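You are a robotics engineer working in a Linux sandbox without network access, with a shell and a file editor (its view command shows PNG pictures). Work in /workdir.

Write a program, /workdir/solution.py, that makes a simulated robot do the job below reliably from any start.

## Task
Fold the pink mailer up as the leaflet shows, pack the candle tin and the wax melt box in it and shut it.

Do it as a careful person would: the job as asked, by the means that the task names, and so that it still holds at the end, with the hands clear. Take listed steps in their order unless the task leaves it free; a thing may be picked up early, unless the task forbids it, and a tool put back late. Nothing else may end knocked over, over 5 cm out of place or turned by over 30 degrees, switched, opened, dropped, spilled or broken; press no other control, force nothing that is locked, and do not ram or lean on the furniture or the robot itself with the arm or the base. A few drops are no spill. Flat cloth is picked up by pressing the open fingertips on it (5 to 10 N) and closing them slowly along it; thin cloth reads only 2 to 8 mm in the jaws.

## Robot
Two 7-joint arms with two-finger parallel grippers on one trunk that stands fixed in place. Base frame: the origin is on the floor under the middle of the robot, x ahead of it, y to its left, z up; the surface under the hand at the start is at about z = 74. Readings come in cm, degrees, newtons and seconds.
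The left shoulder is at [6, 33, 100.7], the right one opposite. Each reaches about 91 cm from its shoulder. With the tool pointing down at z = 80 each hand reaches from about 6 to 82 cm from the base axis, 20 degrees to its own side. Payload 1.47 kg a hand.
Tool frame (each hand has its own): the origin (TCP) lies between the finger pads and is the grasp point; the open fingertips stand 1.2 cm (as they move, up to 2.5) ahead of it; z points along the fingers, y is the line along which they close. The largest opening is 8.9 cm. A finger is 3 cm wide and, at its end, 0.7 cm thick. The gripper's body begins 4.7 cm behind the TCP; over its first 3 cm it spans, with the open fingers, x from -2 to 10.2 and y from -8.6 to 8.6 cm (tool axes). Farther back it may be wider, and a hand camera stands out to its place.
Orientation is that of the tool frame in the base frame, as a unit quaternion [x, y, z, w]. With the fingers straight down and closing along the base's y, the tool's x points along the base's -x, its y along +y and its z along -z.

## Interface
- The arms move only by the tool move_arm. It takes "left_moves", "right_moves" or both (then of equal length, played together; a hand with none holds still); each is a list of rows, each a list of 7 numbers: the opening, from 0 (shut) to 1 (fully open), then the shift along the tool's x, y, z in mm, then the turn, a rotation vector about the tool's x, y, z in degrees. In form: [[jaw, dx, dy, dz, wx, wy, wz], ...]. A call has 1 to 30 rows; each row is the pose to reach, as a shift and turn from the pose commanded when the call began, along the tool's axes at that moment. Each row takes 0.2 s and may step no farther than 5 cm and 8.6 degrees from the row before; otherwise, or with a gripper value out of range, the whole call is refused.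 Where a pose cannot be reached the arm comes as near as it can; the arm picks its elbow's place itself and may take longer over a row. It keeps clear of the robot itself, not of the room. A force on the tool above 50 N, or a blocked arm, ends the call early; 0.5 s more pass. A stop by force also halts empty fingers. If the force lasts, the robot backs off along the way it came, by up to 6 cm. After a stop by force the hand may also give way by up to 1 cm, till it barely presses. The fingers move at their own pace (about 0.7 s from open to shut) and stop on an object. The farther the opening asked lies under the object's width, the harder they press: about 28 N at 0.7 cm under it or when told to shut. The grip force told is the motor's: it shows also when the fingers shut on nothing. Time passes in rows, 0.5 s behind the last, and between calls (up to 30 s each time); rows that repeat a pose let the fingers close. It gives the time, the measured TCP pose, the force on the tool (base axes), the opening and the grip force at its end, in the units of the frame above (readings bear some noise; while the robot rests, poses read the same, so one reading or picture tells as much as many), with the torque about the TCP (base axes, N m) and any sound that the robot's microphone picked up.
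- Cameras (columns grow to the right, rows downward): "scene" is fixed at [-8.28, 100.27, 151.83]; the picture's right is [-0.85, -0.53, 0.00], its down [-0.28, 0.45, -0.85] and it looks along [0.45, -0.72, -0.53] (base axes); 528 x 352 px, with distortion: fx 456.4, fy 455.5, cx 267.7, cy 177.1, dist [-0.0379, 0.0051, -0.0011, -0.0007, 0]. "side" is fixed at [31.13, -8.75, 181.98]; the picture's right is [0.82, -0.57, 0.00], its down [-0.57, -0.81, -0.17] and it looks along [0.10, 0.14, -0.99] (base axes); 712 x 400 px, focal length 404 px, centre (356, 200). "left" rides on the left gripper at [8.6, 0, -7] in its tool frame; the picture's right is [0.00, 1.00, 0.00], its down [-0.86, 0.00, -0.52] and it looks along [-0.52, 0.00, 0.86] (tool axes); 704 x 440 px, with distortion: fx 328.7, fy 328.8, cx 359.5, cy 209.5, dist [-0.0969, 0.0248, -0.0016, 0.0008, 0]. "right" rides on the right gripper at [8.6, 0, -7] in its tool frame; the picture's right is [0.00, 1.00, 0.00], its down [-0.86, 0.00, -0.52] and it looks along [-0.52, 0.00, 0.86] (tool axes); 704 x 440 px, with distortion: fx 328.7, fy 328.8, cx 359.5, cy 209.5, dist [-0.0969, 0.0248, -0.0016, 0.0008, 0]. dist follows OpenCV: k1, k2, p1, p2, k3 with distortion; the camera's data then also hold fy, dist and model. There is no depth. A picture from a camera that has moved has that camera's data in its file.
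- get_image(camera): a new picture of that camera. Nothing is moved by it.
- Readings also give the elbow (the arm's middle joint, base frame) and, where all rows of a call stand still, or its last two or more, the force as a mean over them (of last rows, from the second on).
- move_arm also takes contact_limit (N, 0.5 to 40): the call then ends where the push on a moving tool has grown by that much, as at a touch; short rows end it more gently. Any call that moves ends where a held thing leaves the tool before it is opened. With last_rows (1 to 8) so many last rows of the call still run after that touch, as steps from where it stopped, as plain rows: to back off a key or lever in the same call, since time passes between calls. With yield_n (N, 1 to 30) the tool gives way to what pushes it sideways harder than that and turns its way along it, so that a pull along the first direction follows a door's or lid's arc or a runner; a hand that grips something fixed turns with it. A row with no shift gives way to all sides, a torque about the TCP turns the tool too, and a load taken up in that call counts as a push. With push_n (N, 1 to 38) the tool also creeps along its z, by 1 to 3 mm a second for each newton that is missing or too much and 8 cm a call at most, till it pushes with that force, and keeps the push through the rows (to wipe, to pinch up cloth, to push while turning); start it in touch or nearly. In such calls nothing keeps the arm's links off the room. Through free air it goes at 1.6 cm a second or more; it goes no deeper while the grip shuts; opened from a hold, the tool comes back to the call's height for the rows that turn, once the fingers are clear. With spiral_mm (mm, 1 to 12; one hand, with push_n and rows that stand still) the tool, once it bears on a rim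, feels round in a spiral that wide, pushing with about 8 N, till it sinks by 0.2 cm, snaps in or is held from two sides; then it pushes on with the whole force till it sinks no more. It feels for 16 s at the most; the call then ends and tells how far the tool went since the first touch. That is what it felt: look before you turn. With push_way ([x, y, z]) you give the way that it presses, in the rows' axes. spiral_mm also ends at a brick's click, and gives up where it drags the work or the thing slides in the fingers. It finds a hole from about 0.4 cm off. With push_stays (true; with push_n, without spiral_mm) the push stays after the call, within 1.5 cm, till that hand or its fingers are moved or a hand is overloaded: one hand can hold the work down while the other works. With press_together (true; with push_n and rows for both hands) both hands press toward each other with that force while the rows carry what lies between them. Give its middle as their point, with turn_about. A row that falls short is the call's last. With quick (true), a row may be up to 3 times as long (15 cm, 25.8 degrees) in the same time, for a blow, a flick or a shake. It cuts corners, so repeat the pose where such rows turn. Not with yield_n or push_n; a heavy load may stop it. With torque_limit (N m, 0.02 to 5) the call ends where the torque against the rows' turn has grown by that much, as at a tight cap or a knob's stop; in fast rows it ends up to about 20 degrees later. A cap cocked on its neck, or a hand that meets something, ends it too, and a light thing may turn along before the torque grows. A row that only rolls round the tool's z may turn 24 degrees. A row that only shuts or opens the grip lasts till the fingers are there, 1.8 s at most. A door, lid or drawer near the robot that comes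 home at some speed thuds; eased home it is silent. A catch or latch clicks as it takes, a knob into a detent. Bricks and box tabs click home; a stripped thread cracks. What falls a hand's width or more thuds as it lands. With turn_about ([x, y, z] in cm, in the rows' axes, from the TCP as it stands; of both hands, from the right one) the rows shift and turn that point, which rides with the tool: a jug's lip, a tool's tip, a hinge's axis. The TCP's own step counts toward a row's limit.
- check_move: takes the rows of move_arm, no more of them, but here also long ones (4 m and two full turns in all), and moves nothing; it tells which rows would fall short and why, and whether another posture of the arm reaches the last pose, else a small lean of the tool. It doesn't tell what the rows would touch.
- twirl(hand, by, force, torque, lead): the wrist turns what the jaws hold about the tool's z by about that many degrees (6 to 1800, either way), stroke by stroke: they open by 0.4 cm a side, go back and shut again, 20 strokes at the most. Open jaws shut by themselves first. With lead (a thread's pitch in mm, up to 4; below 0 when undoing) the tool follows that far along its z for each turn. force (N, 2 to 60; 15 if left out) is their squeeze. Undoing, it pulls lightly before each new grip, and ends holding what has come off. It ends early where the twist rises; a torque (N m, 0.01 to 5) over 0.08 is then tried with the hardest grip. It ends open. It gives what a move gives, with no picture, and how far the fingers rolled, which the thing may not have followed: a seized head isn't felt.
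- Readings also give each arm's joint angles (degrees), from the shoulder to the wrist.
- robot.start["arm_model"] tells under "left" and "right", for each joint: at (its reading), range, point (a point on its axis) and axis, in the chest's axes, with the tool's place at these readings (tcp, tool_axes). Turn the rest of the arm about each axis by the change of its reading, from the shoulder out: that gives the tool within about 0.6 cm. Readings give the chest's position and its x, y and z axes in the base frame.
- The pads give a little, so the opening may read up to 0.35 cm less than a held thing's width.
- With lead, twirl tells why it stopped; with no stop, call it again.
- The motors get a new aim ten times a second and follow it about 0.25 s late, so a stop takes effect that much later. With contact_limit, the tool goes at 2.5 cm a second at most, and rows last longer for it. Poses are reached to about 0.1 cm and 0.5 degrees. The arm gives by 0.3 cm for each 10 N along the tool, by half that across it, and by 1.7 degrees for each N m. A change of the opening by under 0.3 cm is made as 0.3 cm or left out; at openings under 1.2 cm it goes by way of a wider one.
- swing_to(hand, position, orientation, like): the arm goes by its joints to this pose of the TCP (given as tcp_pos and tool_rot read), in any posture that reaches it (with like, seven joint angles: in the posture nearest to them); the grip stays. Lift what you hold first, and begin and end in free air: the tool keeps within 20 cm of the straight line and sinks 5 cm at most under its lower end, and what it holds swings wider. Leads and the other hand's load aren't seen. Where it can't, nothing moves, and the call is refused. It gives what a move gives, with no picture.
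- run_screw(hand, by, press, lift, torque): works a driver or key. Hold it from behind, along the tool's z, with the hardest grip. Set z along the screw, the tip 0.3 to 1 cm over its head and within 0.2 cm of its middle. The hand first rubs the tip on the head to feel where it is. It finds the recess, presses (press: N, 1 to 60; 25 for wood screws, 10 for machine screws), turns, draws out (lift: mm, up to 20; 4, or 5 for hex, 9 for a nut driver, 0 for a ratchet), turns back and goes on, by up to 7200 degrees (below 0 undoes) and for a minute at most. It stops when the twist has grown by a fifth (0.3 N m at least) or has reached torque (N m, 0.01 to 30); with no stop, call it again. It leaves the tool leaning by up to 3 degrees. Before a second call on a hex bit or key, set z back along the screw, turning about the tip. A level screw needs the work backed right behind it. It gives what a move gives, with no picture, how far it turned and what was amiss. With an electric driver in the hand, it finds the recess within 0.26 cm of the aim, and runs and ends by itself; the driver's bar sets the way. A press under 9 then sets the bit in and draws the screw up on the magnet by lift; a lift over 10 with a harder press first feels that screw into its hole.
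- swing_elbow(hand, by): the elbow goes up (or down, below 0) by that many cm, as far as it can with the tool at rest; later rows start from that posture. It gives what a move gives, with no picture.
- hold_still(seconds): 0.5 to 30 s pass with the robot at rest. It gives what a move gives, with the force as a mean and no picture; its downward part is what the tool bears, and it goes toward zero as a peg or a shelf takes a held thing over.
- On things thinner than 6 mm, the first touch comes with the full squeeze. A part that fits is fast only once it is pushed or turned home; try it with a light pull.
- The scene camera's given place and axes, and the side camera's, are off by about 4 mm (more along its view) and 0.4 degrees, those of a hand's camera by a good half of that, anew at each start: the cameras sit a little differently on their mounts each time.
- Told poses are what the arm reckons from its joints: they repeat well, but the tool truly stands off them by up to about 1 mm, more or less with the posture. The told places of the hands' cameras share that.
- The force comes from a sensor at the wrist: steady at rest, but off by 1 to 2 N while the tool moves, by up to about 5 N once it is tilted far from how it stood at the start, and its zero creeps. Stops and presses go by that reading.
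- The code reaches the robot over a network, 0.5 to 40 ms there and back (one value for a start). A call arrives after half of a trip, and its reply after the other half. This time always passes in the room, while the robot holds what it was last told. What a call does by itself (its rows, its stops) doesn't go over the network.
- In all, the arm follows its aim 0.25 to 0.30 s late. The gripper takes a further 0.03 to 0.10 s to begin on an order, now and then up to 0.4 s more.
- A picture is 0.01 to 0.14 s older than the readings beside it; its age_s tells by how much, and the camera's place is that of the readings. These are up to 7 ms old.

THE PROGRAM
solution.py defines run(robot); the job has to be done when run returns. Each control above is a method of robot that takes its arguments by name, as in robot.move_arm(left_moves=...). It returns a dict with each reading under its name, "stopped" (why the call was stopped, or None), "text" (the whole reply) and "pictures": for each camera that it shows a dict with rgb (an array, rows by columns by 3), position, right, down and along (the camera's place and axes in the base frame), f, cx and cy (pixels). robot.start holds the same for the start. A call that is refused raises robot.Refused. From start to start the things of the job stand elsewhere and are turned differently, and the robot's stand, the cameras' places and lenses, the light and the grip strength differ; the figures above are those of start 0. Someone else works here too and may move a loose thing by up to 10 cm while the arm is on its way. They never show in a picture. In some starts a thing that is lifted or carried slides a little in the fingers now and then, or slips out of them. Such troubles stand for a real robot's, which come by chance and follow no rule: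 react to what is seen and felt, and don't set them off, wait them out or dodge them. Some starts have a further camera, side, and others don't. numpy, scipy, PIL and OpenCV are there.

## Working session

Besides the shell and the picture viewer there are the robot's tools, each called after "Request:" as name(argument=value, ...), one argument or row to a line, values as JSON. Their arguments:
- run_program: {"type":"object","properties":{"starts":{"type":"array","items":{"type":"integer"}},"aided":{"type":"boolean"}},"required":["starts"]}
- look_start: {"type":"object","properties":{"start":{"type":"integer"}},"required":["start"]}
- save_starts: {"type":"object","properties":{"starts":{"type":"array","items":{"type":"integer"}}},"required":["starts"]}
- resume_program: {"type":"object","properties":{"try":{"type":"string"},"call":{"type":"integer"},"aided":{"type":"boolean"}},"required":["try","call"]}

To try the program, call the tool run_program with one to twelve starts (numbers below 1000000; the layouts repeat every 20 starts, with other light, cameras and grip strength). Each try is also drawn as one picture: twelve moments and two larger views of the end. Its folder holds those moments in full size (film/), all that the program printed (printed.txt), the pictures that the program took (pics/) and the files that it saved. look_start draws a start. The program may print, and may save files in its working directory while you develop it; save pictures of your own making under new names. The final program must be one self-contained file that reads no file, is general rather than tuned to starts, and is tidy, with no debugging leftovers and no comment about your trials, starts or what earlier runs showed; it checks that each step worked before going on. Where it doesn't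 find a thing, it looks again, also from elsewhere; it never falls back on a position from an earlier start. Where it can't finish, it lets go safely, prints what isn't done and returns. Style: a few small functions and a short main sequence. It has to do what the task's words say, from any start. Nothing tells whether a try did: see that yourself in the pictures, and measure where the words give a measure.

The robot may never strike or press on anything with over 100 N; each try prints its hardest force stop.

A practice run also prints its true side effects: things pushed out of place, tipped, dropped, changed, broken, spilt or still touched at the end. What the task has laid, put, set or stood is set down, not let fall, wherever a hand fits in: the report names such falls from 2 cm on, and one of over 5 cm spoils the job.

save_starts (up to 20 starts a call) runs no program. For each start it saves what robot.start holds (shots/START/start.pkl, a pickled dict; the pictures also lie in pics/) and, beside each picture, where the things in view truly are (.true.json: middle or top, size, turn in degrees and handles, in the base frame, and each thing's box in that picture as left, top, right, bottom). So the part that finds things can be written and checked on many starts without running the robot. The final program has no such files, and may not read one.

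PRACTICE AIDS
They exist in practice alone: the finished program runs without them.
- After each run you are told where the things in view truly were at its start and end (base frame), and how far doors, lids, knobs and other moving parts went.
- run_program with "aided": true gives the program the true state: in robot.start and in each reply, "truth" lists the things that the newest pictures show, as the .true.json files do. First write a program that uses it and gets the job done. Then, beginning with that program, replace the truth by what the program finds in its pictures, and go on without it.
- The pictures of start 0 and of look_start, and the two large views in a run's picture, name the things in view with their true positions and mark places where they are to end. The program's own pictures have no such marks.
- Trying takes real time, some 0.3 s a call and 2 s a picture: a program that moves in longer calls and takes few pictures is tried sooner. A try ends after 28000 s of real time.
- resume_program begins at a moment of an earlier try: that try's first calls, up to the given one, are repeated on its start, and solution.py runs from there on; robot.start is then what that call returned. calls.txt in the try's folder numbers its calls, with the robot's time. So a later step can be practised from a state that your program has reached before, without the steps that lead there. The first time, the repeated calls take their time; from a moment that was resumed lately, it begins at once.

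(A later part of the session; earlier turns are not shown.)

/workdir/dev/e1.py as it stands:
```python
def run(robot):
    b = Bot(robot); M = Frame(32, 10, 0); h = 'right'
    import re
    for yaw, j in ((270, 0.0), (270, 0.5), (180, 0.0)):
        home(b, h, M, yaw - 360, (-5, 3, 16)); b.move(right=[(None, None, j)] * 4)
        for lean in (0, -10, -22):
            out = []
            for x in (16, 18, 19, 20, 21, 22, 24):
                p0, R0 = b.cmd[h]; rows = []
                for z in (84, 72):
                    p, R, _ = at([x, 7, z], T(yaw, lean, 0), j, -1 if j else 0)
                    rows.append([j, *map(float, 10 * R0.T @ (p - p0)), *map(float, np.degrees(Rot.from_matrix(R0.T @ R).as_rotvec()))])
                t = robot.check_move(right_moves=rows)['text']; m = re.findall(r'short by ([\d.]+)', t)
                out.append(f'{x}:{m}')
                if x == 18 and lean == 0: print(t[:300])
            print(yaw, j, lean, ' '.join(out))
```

```bash
cd /workdir; ls; ls dev; cat dev/mk.sh; cat dev/lib0.py; cat dev/lib1.py
```

```text
dev
pics
runs
shots
solution.py
start0
v
dry.py
e1.py
fake.py
geo.py
kin.py
lib0.py
lib1.py
lib2.py
mk.sh
stages.py
vis.py
cd /workdir; (cat dev/lib0.py dev/lib1.py dev/lib2.py; if [ -n "$1" ]; then cat dev/stages.py; echo "STAGES = '$1'"; else cat dev/e1.py; fi) > solution.py
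import numpy as np, cv2, json, time
from scipy.spatial.transform import Rotation as Rot
np.set_printoptions(precision=2, suppress=True, linewidth=160)
DOWN = np.diag([-1.0, 1.0, -1.0])
X, Y, Z = np.eye(3)
HANDS = ('left', 'right')
def rot(axis, deg): return Rot.from_rotvec(np.asarray(axis, float) * np.radians(deg)).as_matrix()
def ang(A, B): return np.degrees(Rot.from_matrix(A.T @ B).magnitude())
def T(yaw, tu=0.0, tv=0.0):
    """tool down with camera yaw; hand leans toward +u by tu and toward +v by tv"""
    return rot(Y, tu) @ rot(X, -tv) @ rot(Z, yaw) @ DOWN
def tiplen(j): return float(np.interp(j, [0, .125, .25, .375, .5, .625, .75, .875, 1], [2.44, 2.5, 2.51, 2.46, 2.36, 2.21, 2.0, 1.68, 1.22]))
def at(P, R, j, side=0, back=0.0, out=0.0, x=0.0):
    return (np.asarray(P) - R @ np.array([x, side * (j * 4.44 + out), tiplen(j) - back]), R, j)
class Frame:
    def __init__(s, x, y, yaw, z=74.0): s.o = np.array([x, y, z], float); s.R = rot(Z, yaw); s.yaw = yaw
    def __call__(s, u, v, h=0.0): return s.o + s.R @ np.array([u, v, h], float)
    def inv(s, P): return s.R.T @ (P - s.o)
class Short(Exception): pass
class Bot:
    def __init__(s, robot):
        s.r = robot; s.last = robot.start; s.cmd = {}; s.jaw = {}; s.n = 0; s.watch = False; s.heard = ''; s.pushed = set(); s.log = open('log.txt', 'w')
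        for h in HANDS:
            s.cmd[h] = s.pose(h); s.jaw[h] = min(1.0, max(0.0, s.last[h + '_opening'] / 8.88))
    def pose(s, h): return np.array(s.last[h + '_tcp_pos'], float), Rot.from_quat(s.last[h + '_tool_rot']).as_matrix()
    def force(s, h): return np.array(s.last.get(h + '_mean force', s.last[h + '_force']))
    def call(s, name, **kw):
        r = getattr(s.r, name)(**kw); s.n += 1
        if 'time' in r and name != 'check_move': s.last = r
        s.heard += ''.join(l for l in r['text'].split('\n') if l.startswith('heard'))
        odd = [l for l in r['text'].split('\n') if not l.startswith(('time', 'left_', 'right_', 'chest', 'left joints', 'right joints', 'taken', 'hardest press', 'stops so far'))]
        if odd and not (len(odd) == 1 and ('as much as was asked' in odd[0] or 'held thing' in odd[0] and not s.watch)): print('  #', s.n, ' | '.join(odd).replace('the force on the tool changed by as much as was asked; the commanded pose now lies on the row\'s line, as far along as the tool got', 'touch').replace("the commanded pose is now the measured one", "")[:200])
        if name != 'get_image':
            s.log.write(f'{s.n} {name} t={s.last["time"]} {odd}\n' + ''.join(f'   {h} p={s.pose(h)[0]} F={s.force(h)} open={s.last[h+"_opening"]} g={s.last[h+"_grasp_force"]} q={np.round(s.last[h+"_joint angles"]).astype(int)} e={s.last.get(h+"_elbow")}\n' for h in HANDS)); s.log.flush()
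        return r
    def move(s, step=4.5, turn=8.3, watch=False, **kw):
        s.watch = watch
        paths = {h: kw.pop(h) for h in HANDS if h in kw}
        paths = {h: (w if isinstance(w, list) else [w]) for h, w in paths.items() if w is not None}
        N = max(len(w) for w in paths.values())
        dense = {h: [] for h in paths}; cur = {h: (*s.cmd[h], s.jaw[h]) for h in paths}
        for i in range(N):
            nxt = {}; n = 1
            for h, w in paths.items():
                t = w[min(i, len(w) - 1)]; c = cur[h]
                nxt[h] = (c[0] if t[0] is None else np.array(t[0], float), c[1] if t[1] is None else t[1], c[2] if t[2] is None else t[2])
                n = max(n, np.ceil(np.linalg.norm(nxt[h][0] - c[0]) / step - 1e-6), np.ceil(ang(c[1], nxt[h][1]) / turn - 1e-6))
            for h in paths:
                c, t = cur[h], nxt[h]; rv = Rot.from_matrix(c[1].T @ t[1]).as_rotvec()
                for k in range(1, int(n) + 1):
                    u = k / n
                    dense[h].append((c[0] + u * (t[0] - c[0]), c[1] @ Rot.from_rotvec(u * rv).as_matrix(), c[2] + u * (t[2] - c[2])))
            cur = nxt
        M = len(next(iter(dense.values()))); a = 0; s.slipped = False
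        while a < M:
            args = {}
            for h in dense:
                p0, R0 = s.cmd[h]
                args[h + '_moves'] = [[float(np.clip(j,0,1)), *map(float, 10 * R0.T @ (p - p0)), *map(float, np.degrees(Rot.from_matrix(R0.T @ R).as_rotvec()))] for p, R, j in dense[h][a:a + 30]]
            s.call('move_arm', **args, **kw); why = s.last['stopped']
            for h in dense:
                p, R, j = dense[h][a:a + 30][-1]; s.jaw[h] = j; q, Q = s.pose(h)
                e, re, f = np.linalg.norm(q - p), ang(R, Q), np.linalg.norm(s.force(h))
                free = f < 2.5 and (e > 0.15 or re > 0.7)
                loose = 'push_n' in kw or h in s.pushed
                s.cmd[h] = (q, Q) if why or free or loose else (p, R)
                if 'push_n' in kw: s.pushed.add(h)
                elif f < 2.5 or why: s.pushed.discard(h)
                if not why and (e > 1.0 + 0.1 * f or re > 4) and not loose:
                    s.show(); raise Short(f'{h} err {q-p} {re:.1f}')
            if why:
                for h in HANDS: s.cmd[h] = s.pose(h)
            if why and 'held thing' in why and not watch:
                import re as _re
                k = a + int(_re.search(r'row (\d+)', s.last['text']).group(1)) - 1
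                for h in dense: s.jaw[h] = dense[h][k][2]
                return s.move(step=step, turn=turn, **{h: dense[h][k:] for h in dense}, **kw)
            if why: break
            a += 30
        return s.last['stopped']
    def show(s, tag=''):
        for h in HANDS:
            p, R = s.pose(h)
            print(f'{tag} t={s.last["time"]} {h} p={p} F={s.force(h)} open={s.last[h+"_opening"]} g={s.last[h+"_grasp_force"]} q={np.round(s.last[h+"_joint angles"]).astype(int)}')
    def pic(s, cam):
        s.lastpic = s.call('get_image', camera=cam)
        return s.lastpic['pictures'][cam]
STAY = (None, None, None)
def truth(b, cams=('side',)):
    T = {}
    for c in cams:
        b.pic(c)
        for t in b.lastpic.get('truth', []): T[t['name'].replace('pink mailer ', '')] = t
    return T
def angles(b, tag='', cams=('side',), all=False):
    T = truth(b, cams); m = T.get('pink mailer', {})
    short = lambda n: ''.join(w[0] for w in n.split()).upper() if n != 'lid' else 'lid'
    print(f'[{b.n}]', tag, f't={b.last["time"]}', m.get('centre'), m.get('yaw'), m.get('tilt'), ' '.join(f'{short(n)}={t["now"]:.1f}' for n, t in sorted(T.items()) if 'now' in t and (all or abs(t['now']) > 0.7)), 'FL', b.force('left'), 'FR', b.force('right'))
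    return T
def point(b, h, side=0):
    p, R = b.pose(h); j = b.last[h + '_opening'] / 8.88
    return p + R @ np.array([0, side * j * 4.44, tiplen(j)])
def roll(b, **by):
    n = int(np.ceil(max(abs(v) for v in by.values()) / 23.5))
    b.call('move_arm', **{h + '_moves': [[b.jaw[h], 0, 0, 0, 0, 0, -a * k / n] for k in range(1, n + 1)] for h, a in by.items()})
    for h, a in by.items(): b.cmd[h] = (b.cmd[h][0], b.cmd[h][1] @ rot(Z, -a))
def hold(b, h, P, R, n=15):
    b.move(**{h: at(P - [0, 0, 1.0], R, 0.0)}, contact_limit=5, step=0.25)
    b.move(**{h: [STAY] * 3}, push_n=n, push_stays=True, push_way=list(R.T @ -Z))
DBG = ''
def turned(pose, P, axis, deg):
    Q = rot(axis, deg); return (P + Q @ (pose[0] - P), Q @ pose[1], pose[2])
def sub(M, u, v, yaw): p = M(u, v); return Frame(p[0], p[1], M.yaw + yaw)
def locate(b, tag='', cams=('scene',)):
    T = angles(b, tag, cams) if tag else truth(b, cams); b.ang = {**getattr(b, 'ang', {}), **{n: t['now'] for n, t in T.items() if 'now' in t}}; m = T['pink mailer']; c = np.array(m['centre'][:2]); ys = []
    for n, t in T.items():
        if n.endswith('outer wall'): d = (np.array(t['pivot'][:2]) - c) * (1 if n[0] == 'l' else -1); ys.append(np.degrees(np.arctan2(d[1], d[0])) - 90)
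    return Frame(*c, np.mean(ys + [m['yaw'] + 90]))
def bear(b, h, force, reach=1.5):
    """Lower until touch, then press with force. Returns (touch pose, offset of the pressing command)."""
    if not b.move(**{h: (b.cmd[h][0] - reach * Z, None, None)}, contact_limit=5, step=0.2): print('no touch')
    p = b.cmd[h][0]; f0 = b.force(h)[2]
    b.move(**{h: [(p - 0.6 * Z, None, None)] * 3})
    f = b.force(h); k = np.clip((f[2] - f0) / 0.6, 10, 30); d = 0.6 + (force - f[2]) / k
    side = np.array([f[0], f[1], 0]) / max(f[2], 5) * force / 16
    return p, -d * Z + side * min(1, 0.5 / (np.linalg.norm(side) + 1e-9))
def press(b, h, P, R, force=15, high=6):
    b.move(**{h: [at(P + high * Z, R, 0.0), at(P + 0.8 * Z, R, 0.0)]})
    p, d = bear(b, h, force, 2.0)
    b.move(**{h: [(p + d, None, None)] * 3}); print('press', h, b.force(h))
def wait(b, s): b.call('hold_still', seconds=s)
def moment(b, h): return np.array(b.last[h + '_moment'])
def prise(b, h, F, L, yaw, th0=0.0, top=45, dwell=1, force=20):
    """F: origin on the crease, +u from the flap toward its parent. yaw: local camera yaw (90 or 270)."""
    o = 1 if yaw % 360 == 90 else -1; e = F.R @ X
    pad = 0.0 if th0 == 0 else 0.3
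    s = L * np.sin(np.radians(th0)); C = np.array([pad + 0.6, 0, 0.3]); tilt = -1.8 if th0 == 0 else 0.0
    def span(l):
        Q = rot(Y, l); a = Q @ X; c = C + Q @ [-0.6, 0, s] - [0, 0, 0.15]
        return a @ c + np.sqrt((a @ c) ** 2 - c @ c + L * L)
    def pose(l, d, extra):
        R = F.R @ T(yaw, l + tilt, 0); w = span(l); j = (span(0) + extra) / 8.88 if l < 25 or top < 30 else (span(top) + extra) / 8.88
        p = at(F(*(C + rot(Y, l) @ [-0.6, 0, 0])) + d, R, (w + max(extra, -0.2)) / 8.88, -o)[0]
        return (p, R, j)
    b.move(**{h: [pose(0, 8 * Z, 0.4), pose(0, 0.6 * Z, 0.4), STAY]}); f0, m0 = b.force(h), moment(b, h)
    b.move(**{h: pose(0, -1 * Z, 0.4)}, contact_limit=4, step=0.2)
    z = (b.cmd[h][0] - pose(0, 0 * Z, 0.4)[0]) * Z; f1 = b.force(h) - f0; d1 = z - 0.45 * Z
    b.move(**{h: [pose(0, d1, 0.4)] * 3}); f, m = b.force(h) - f0, moment(b, h) - m0
    k = np.clip((f[2] - f1[2]) / 0.45 * 1.15, 12, 40); d = d1 - (force - f[2]) / k * Z + np.array([f[0], f[1], 0]) / max(f[2], 5) * force / 30
    lever = ((F.R.T @ m)[1] + 0.02 * (f @ e)) / max(f[2], 5) / 0.035
    if th0 == 0: dt = np.clip((lever + 0.4) * 0.6, -0.5, 1.0); tilt += dt; d = d - 0.06 * dt * Z
    out = f'  prise k={k:.0f} lever={lever:.2f}'; sq = -0.55; rd = lambda: f' | f={F.R.T @ b.force(h)} o={b.last[h + "_opening"]} g={b.last[h + "_grasp_force"]}'
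    b.move(**{h: [pose(0, d1, 0.4), pose(0, d1, -0.1), STAY, pose(0.3, (d + d1) / 2, -0.1), pose(0.6, d, sq), STAY]})
    out += rd()
    why = b.move(**{h: [pose(l, d + e * min(0.7, l / 10, 0.2 + l / 50), sq) for l in [*np.arange(1.5, 24, 1.5), *np.linspace(24, top, 8 if top > 30 else 2)]] + [STAY] * 7}, watch=True)
    if not why and dwell > 1: wait(b, dwell - 1)
    if why or b.last[h + '_grasp_force'] < 3:
        print('FAILED', out + rd())
        b.move(**{h: [(b.cmd[h][0] + 3 * Z, None, 0.95), pose(0, 9 * Z, 1.4)]}); return False
    back = max(2, top - 0.42 * (top + th0) - 4)
    b.move(**{h: [pose(l, d + 0.4 * e, sq) for l in np.linspace(top, back, 5)[1:]] + [pose(back, (d + z) / 2, 0.3), pose(back, z + 0.3 * Z, 1.4), pose(back, z + 0.5 * Z, 1.4), pose(back, 6 * Z, 1.4), pose(0, 9 * Z, 1.4)]})
    return True
def seize(b, h, F, L, yaw, th0, lean=-15, s=3.2):
    s = min(s, L * np.sin(np.radians(th0)) + 0.1)
    o = 1 if yaw % 360 == 90 else -1; R = F.R @ T(yaw, lean, 0)
    def pose(th, extra=0.0, up=0.0):
        a = np.radians(th); m = np.radians(90 + lean - th)
        E = F(-L * np.cos(a) - 0.15 * np.sin(a), 0, 0.15 + L * np.sin(a) - 0.15 * np.cos(a) + up)
        w = s * np.tan(m) + 0.3 / np.cos(m) if m > 0.01 else 0.0
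        return at(E, R, (w + 2 * extra) / 8.88, o, back=s, out=-extra)
    b.move(**{h: [pose(th0, 1.5, 7), pose(th0, 1.5), pose(th0, 0.4)] + [pose(a, 0, -0.2) for a in np.linspace(th0, 90 + lean, 7)] + [STAY] * 2})
```

```bash
cd /workdir; cat dev/lib2.py; cat dev/stages.py
```

```text
PITCH = 22
SIDE = {'left': 1, 'right': -1}
def heading(R): return np.degrees(np.arctan2(-R[1, 0], -R[0, 0]))
def home(b, h, M, yaw, where=(-2, 24, 20)):
    """Swing the hand, elbow up, to its waiting place beside the mailer."""
    s = SIDE[h]; p = M(where[0], s * where[1], where[2]); R = M.R @ T(yaw); az = np.degrees(np.arctan2(p[1] - 33 * s, p[0] - 6))
    q7 = (s * (M.yaw + yaw - az)) % 360 - 180; q = b.last[h + '_joint angles']
    if b.cmd[h][0][2] < 86: b.move(**{h: (np.r_[b.cmd[h][0][:2], 86], None, None)})
    if abs(q[2]) < 45 and abs(q[4]) < 100 and abs(q[6] - q7) < 60: b.move(**{h: (p, R, None)}); return
    b.call('swing_to', hand=h, position=list(map(float, p)), orientation=list(map(float, Rot.from_matrix(R).as_quat())), like=[-s * az, 5, 0, 120, 0, 60, float(q7)])
    b.cmd[h] = b.pose(h)
def drag(b, M, G):
    for _ in range(5):
        far = max(np.linalg.norm(G(6, v) - M(6, v)) for v in (-12, 12))
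        if np.abs((G.o - M.o) * [1, 0.5, 0]).max() < 0.7 and abs(G.yaw - M.yaw) < 3: break
        u = np.clip(50 - (M.o[0] + G.o[0]) / 2, 0, 9); gain = min(1.3 + 0.4 / far, 14 / far)
        def both(F, z): return {h: at(F(u, 11.5 * SIDE[h], z), F.R @ T(180), 0.0) for h in HANDS}
        b.move(**{h: [both(M, 4)[h], both(M, 0.6)[h]] for h in HANDS})
        b.move(**{h: [STAY] * 3 for h in HANDS}, push_n=7)
        z = {h: b.cmd[h][0][2] - both(M, 0)[h][0][2] for h in HANDS}
        way = [Frame(*(M.o + t * (G.o - M.o))[:2], M.yaw + t * (G.yaw - M.yaw)) for t in np.linspace(0, gain, int(gain * far / 1.0) + 3)[1:]]
        b.move(**{h: [both(F, z[h])[h] for F in way] + [STAY] for h in HANDS}, push_n=7)
        b.move(**{h: (b.cmd[h][0] + 10 * Z, None, None) for h in HANDS}); M = locate(b)
    return M
def touch(P, n, R, j, side=0, x=0.0):
    """Pose whose finger (side; 0 = both) touches the plane through P from outside; n points into the card."""
    g = 4.44 * j; t = tiplen(j)
    K = np.array([(a, s * (g + y), t - d) for a in (-1.55, 1.55) for s in ((side,) if side else (1, -1)) for y, d in ((0, 0), (0.7, 0), (1.3, 0.8))])
    ref = np.array([x, side * (g + 0.35), t])
    return (P - R @ ref - n * ((K - ref) @ R.T @ n).max(), R, j)
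def hold(b, h, P, R, force=15):
    q = touch(P, -Z, R, 0.0)
    b.move(**{h: [(q[0] + 9 * Z, R, 0.0), (q[0] + 0.7 * Z, R, 0.0)]})
    p, d = bear(b, h, force, 2.0)
    b.move(**{h: [(p + d, None, None)] * 2})
def lift(b, h, by=10): b.move(**{h: (b.cmd[h][0] + by * Z, None, None)})
def ray(a): return np.array([-np.cos(np.radians(a)), 0, np.sin(np.radians(a))])
def nudge(F, yaw, E, a, lean, s, j=0.0, deeper=0.0, pitch=0.0):
    """Leading finger against a flap of angle a whose edge is at E (in F), reaching s past that edge."""
    e = max(a, 90 + lean); n = ray(e + 90)
    return touch(F(*(E - 0.15 * ray(a + 90) - s * ray(e) + deeper * n)), F.R @ n, F.R @ T(yaw, lean, pitch), j, -1 if yaw % 360 == 90 else 1)
def front_wall(b, M):
    F = sub(M, -5.65, -3.2, 0); R = F.R @ T(270, -22, 0); C = np.array([0, 0, 0.15])
    def pose(a, deeper=0.0):
        s = np.interp(a, [0, 40], [2.0, 1.6]); P = C + (deeper - 0.15) * ray(a + 90)
        if a < 68: return at(F(*(P + 6.85 * ray(a))), R, 0.5, -1, back=s, out=-deeper * (a < 45))
        return at(F(*(P + (6.85 - s) * ray(a))), R, 0.5, -1)
    q = pose(0); out = -F.R @ X
    b.move(right=[(q[0] + 2.2 * out + 9 * Z, R, 0.5), (q[0] + 2.2 * out, R, 0.5), (q[0] + 0.5 * out, R, 0.5)] + [pose(a, 0.2) for a in [*np.arange(0, 50, 5), *np.linspace(50, 130, 9), 136, 140]] + [STAY])
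    wait(b, 7); print('front', b.force('right'))
    b.move(right=[pose(a) for a in np.linspace(130, 70, 7)]); lift(b, 'right', 9)
def back_wall(b, M):
    g = (*b.cmd['left'], 0.0); H = M(23.51, 0, 0.15); C = M(5.65, 0, 0.15)
    def pose(a, w, r=17.86):
        q = turned(g, H, -M.R @ Y, w - 75); return (q[0] + C + r * M.R @ ray(180 - a) - H, q[1], 0.0)
    w = lambda a: np.interp(a, [0, 75, 140], [75, 100, 103])
    r = 17.9
    for a0, a1 in ((0, 120), (120, 143)):
        b.move(left=[pose(a, w(a), r) for a in np.linspace(a0, a1, int((a1 - a0) / 5) + 1)[1:]] + [STAY])
    wait(b, 7)
    b.move(left=[pose(a, 103, r) for a in np.linspace(135, 83, 9)] + [pose(83, 90, r), STAY])
    b.move(left=[(None, None, 0.4)] * 2 + [(b.cmd['left'][0] + 6 * Z, None, 0.4)])
def ear(b, h, M, end, wall, top=140, dwell=5):
    """end: -1 front, +1 back. wall: that wall's angle."""
    s = SIDE[h]; up = M.R @ (ray(wall) * [-end, 1, 1]); inward = M.R @ (ray(wall + 90) * [-end, 1, 1]); out = s * M.R @ Y
    H = M(end * 5.65, s * 9, 0.15) + 3.6 * up
    def pose(a, off=0.0):
        c, n = np.cos(np.radians(a)), np.sin(np.radians(a)); N = c * inward - n * out
        R = M.R @ rot(Z, s * end * np.interp(a, [60, 160], [0, 20])) @ T(90 * s, 0, 58 * s)
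        return touch(H + 3.8 * (c * out + n * inward) - (0.15 + off) * N, N, R, 0.0, x=1.55)
    q = pose(0, 0.9)
    b.move(**{h: [(q[0] + 8 * out + 6 * Z, q[1], 0.0), (q[0] + 3 * out + 1 * Z, q[1], 0.0), q] + [pose(a) for a in np.linspace(0, top, 13)] + [STAY]})
    wait(b, dwell); q = pose(70, 0.5)
    b.move(**{h: [pose(a) for a in np.linspace(top, 70, 6)] + [(q[0] + 7 * out + 4 * Z, q[1], 0.0)]})
def upright(b, h, M, front, back):
    s = SIDE[h]
    def pose(t, dz):
        (u0, h0), (u1, h1) = [(5.65 + 5.5 * np.cos(a) - 4.4 * np.sin(a), 0.15 + 5.5 * np.sin(a) + 4.4 * np.cos(a)) for a in np.radians([front + t * (91 - front), back + t * (91 - back)])]
        return at(M((u1 - u0) / 2, 9.7 * s, (h0 + h1) / 2 + dz), M.R @ T(270 * s, -2, 6 * s), min(1.0, (u0 + u1 - 1.1) / 8.88))
    b.move(**{h: [pose(0, 5), pose(0, 0.7), STAY]})
    b.move(**{h: pose(0, -1)}, contact_limit=4, step=0.2); dz = b.cmd[h][0][2] - pose(0, 0)[0][2]; print('dz', dz, b.force(h))
    b.move(**{h: [pose(t, dz - 0.25) for t in np.linspace(0, 1, 5)] + [STAY] * 2})
def side_wall(b, h, M, th0=18, other=None, walls=None):
    s = SIDE[h]; F = sub(M, 0.5, 9.33 * s, -90 * s); yaw = 90 * s % 360; o = 1 if yaw == 90 else -1
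    def edge(a, be): return np.array([0, 0, 0.15]) + 6.9 * ray(a) + 0.68 * ray(a + max(min(12, be / 4), be - 130)) + 6.74 * ray(a + be)
    def pose(a, be, lean, over, j=0.0, deeper=0.0): return nudge(F, yaw, edge(a, be), a + be, lean, over, j, deeper, -s * np.interp(be, [110, 150], [0, PITCH]))
    def astride(be, lean, over, gap):
        j = 0.5
        for _ in range(6):
            p, R, _j = pose(90, be, lean, over, j); u = min(F.inv(p + R @ [x, o * 4.44 * j, tiplen(j)])[0] * -1 for x in (-1.55, 1.55)) * -1
            j = float(np.clip(j + (u + 0.15 + gap) / 8.88 / np.cos(np.radians(lean)), 0, 1))
        return pose(90, be, lean, over, j)
    q = pose(0, th0, -25, 1.0, deeper=-1.0)
    b.move(**{h: [(q[0] + 9 * Z, q[1], 0.0), (q[0] + 2 * Z, q[1], 0.0), (q[0] + 0.6 * Z, q[1], 0.0), pose(0, th0, -25, 1.0)] + [pose(a, th0 + 42 * min(1, a / 70), np.interp(a, [0, 30], [-25, -35]), np.interp(a, [0, 25], [1.0, 2.5]), np.interp(a, [30, 70], [0, 0.72]), deeper=0.15) for a in [*np.arange(3, 24, 3), *np.linspace(24, 90, 10)]] + [STAY]})
    P = lambda be: astride(be, np.interp(be, [75, 135], [-35, 0]), 2.5, np.interp(be, [65, 90], [0.8, 0.0]))
    b.move(**{h: [P(be) for be in np.linspace(68, 110, 7)] + [STAY]}); angles(b, 'B', (h,))
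    if other:
        b.move(**{other: [(b.cmd[other][0] + 11 * Z, None, None)]}); upright(b, other, M, *walls); angles(b, 'U', (h,))
    q = P(150); tip = F.inv(q[0] + q[1] @ [0, 0, tiplen(q[2])])
    b.move(**{h: [P(be) for be in np.linspace(110, 150, 7)[1:]] + [at(F(max(w, 1) / 2 - 0.15, 0, z), q[1], w / 8.88) for w, z in zip(np.linspace(q[2] * 8.88, 0.75, 7), np.linspace(tip[2], 2.7, 7))] + [STAY]}); angles(b, 'D', (h,)); print(b.last[h + '_opening'], b.last[h + '_grasp_force'])
    for n in range(3):
        b.heard = ''
        b.move(**{h: [STAY] * 14}, push_n=35, push_way=list(q[1].T @ -Z)); print(F.inv(point(b, h)), b.last[h + '_opening'], b.last[h + '_grasp_force'], b.force(h))
        b.move(**{h: (b.cmd[h][0] + 1.4 * Z, None, None)}); angles(b, 'Q', (h,))
        if 'click' in b.heard: break
def let_go(b, h):
    b.move(**{h: [(None, None, 0.3), (b.cmd[h][0] + 9 * Z, None, 0.3)]})
EDGE = {42.1: 25, 40.6: 30}
def prised(b, name, h, where, L, yaw):
    for _ in range(3):
        M = locate(b)
        if prise(b, h, sub(M, *where), L, yaw): return
    raise Short(name)
def s0(b):
    M = locate(b); b.edge = edge = EDGE.get(round(M.o[0], 1), 20); G = Frame(np.clip(41, edge + 6.5, edge + 10.3), 10, 0)
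    home(b, 'right', M, -180, (7, 16, 14)); home(b, 'left', M, 180, (7, 14, 14))
    M = drag(b, M, G)
    home(b, 'left', M, 270, (8, 10, 14)); home(b, 'right', M, -90, (-10, 8, 14))
    hold(b, 'left', M(2.5, 5.5, 0.3), M.R @ T(270, 30, 0), 18); front_wall(b, M); lift(b, 'left'); M = locate(b, 'FW')
def s1(b):
    M = locate(b); G = Frame(min(41.3, getattr(b, 'edge', 25) + 16.5), 9, 0)
    home(b, 'left', M, 180, (7, 14, 14)); home(b, 'right', M, -180, (7, 16, 14)); M = drag(b, M, G)
    if M.o[0] < 39:
        home(b, 'left', M, 180, (8, 36, 22)); prised(b, 'LI', 'right', (0, 16.91, -90), 6.74, 270)
        home(b, 'right', G, -180, (-4, 42, 28)); home(b, "left", M, 180, (4, 0, 16))
    else:
        home(b, 'right', G, -180, (-4, 42, 28)); home(b, "left", M, 180, (0, 16, 14)); prised(b, 'LI', "left", (0, 16.91, -90), 6.74, 270)
    prised(b, 'RI', 'left', (0, -16.91, 90), 6.74, 90)
def s2(b):
    M = locate(b); home(b, 'left', M, 90, (12, 2, 16)); home(b, 'right', M, -180, (2, 26, 18)); log = []
    for _ in range(7):
        M = locate(b, cams=('scene', 'left')); th = b.ang['tuck flap']; log.append(th)
        if th > 28: break
        prise(b, 'left', sub(M, 23.51, 0, 180), 6.24, 270, th if th > 3 else 0, 45 if th > 3 else 26, 3)
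    print('tuck', log); seize(b, 'left', sub(M, 23.51, 0, 180), 6.24, 270, th - 2); M = locate(b)
    hold(b, 'right', M(2.5, -14.5, 0.3), M.R @ T(180, 0, -30)); back_wall(b, M); lift(b, 'right'); b.move(left=(M(2, 24, 29), None, None)); M = locate(b, 'BW')
def s3(b):
    M = locate(b, 's3')
    for h, o in (('left', 'right'), ('right', 'left')):
        s = SIDE[h]; home(b, h, M, 90 * s); home(b, o, M, 90 * s, (-1, 20, 20))
        hold(b, o, M(0, -4.5 * s, 0.3), M.R @ T(90 * s, 0, -12 * s))
        ear(b, h, M, 1, 77); ear(b, h, M, -1, 80); lift(b, o, 12); M = locate(b)
def se(b):
    M = locate(b, 's3')
    for h, o in (('left', 'right'),):
        s = SIDE[h]; home(b, h, M, 90 * s); home(b, o, M, 90 * s, (-1, 20, 20))
        hold(b, o, M(0, -4.5 * s, 0.3), M.R @ T(90 * s, 0, -12 * s))
        ear(b, h, M, 1, 71, 160); ear(b, h, M, -1, 76, 160); lift(b, o, 12); M = locate(b)
def s4(b):
    M = locate(b, 's4'); home(b, 'right', M, 0); home(b, 'left', M, 270, (-1, 14, 16))
    hold(b, 'left', M(0, 5.5, 0.3), M.R @ T(270, 0, 12))
    side_wall(b, 'right', M, other='left', walls=(b.ang['front wall'], b.ang['back wall'])); lift(b, 'left', 8)
def s5(b):
    M = locate(b, 's5'); home(b, 'left', M, 0)
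    side_wall(b, 'left', M); let_go(b, 'left'); let_go(b, 'right'); home(b, 'left', M, 0, (-4, 12, 22)); home(b, 'right', M, 0, (-4, 12, 22)); M = locate(b, 'side', ('left', 'right'))
def run(robot):
    b = Bot(robot)
    try:
        for s in STAGES: globals()['s' + s](b); print('== stage', s, 'ends at call', b.n)
    except Short as e: print('SHORT', e)
STAGES = '012'
```

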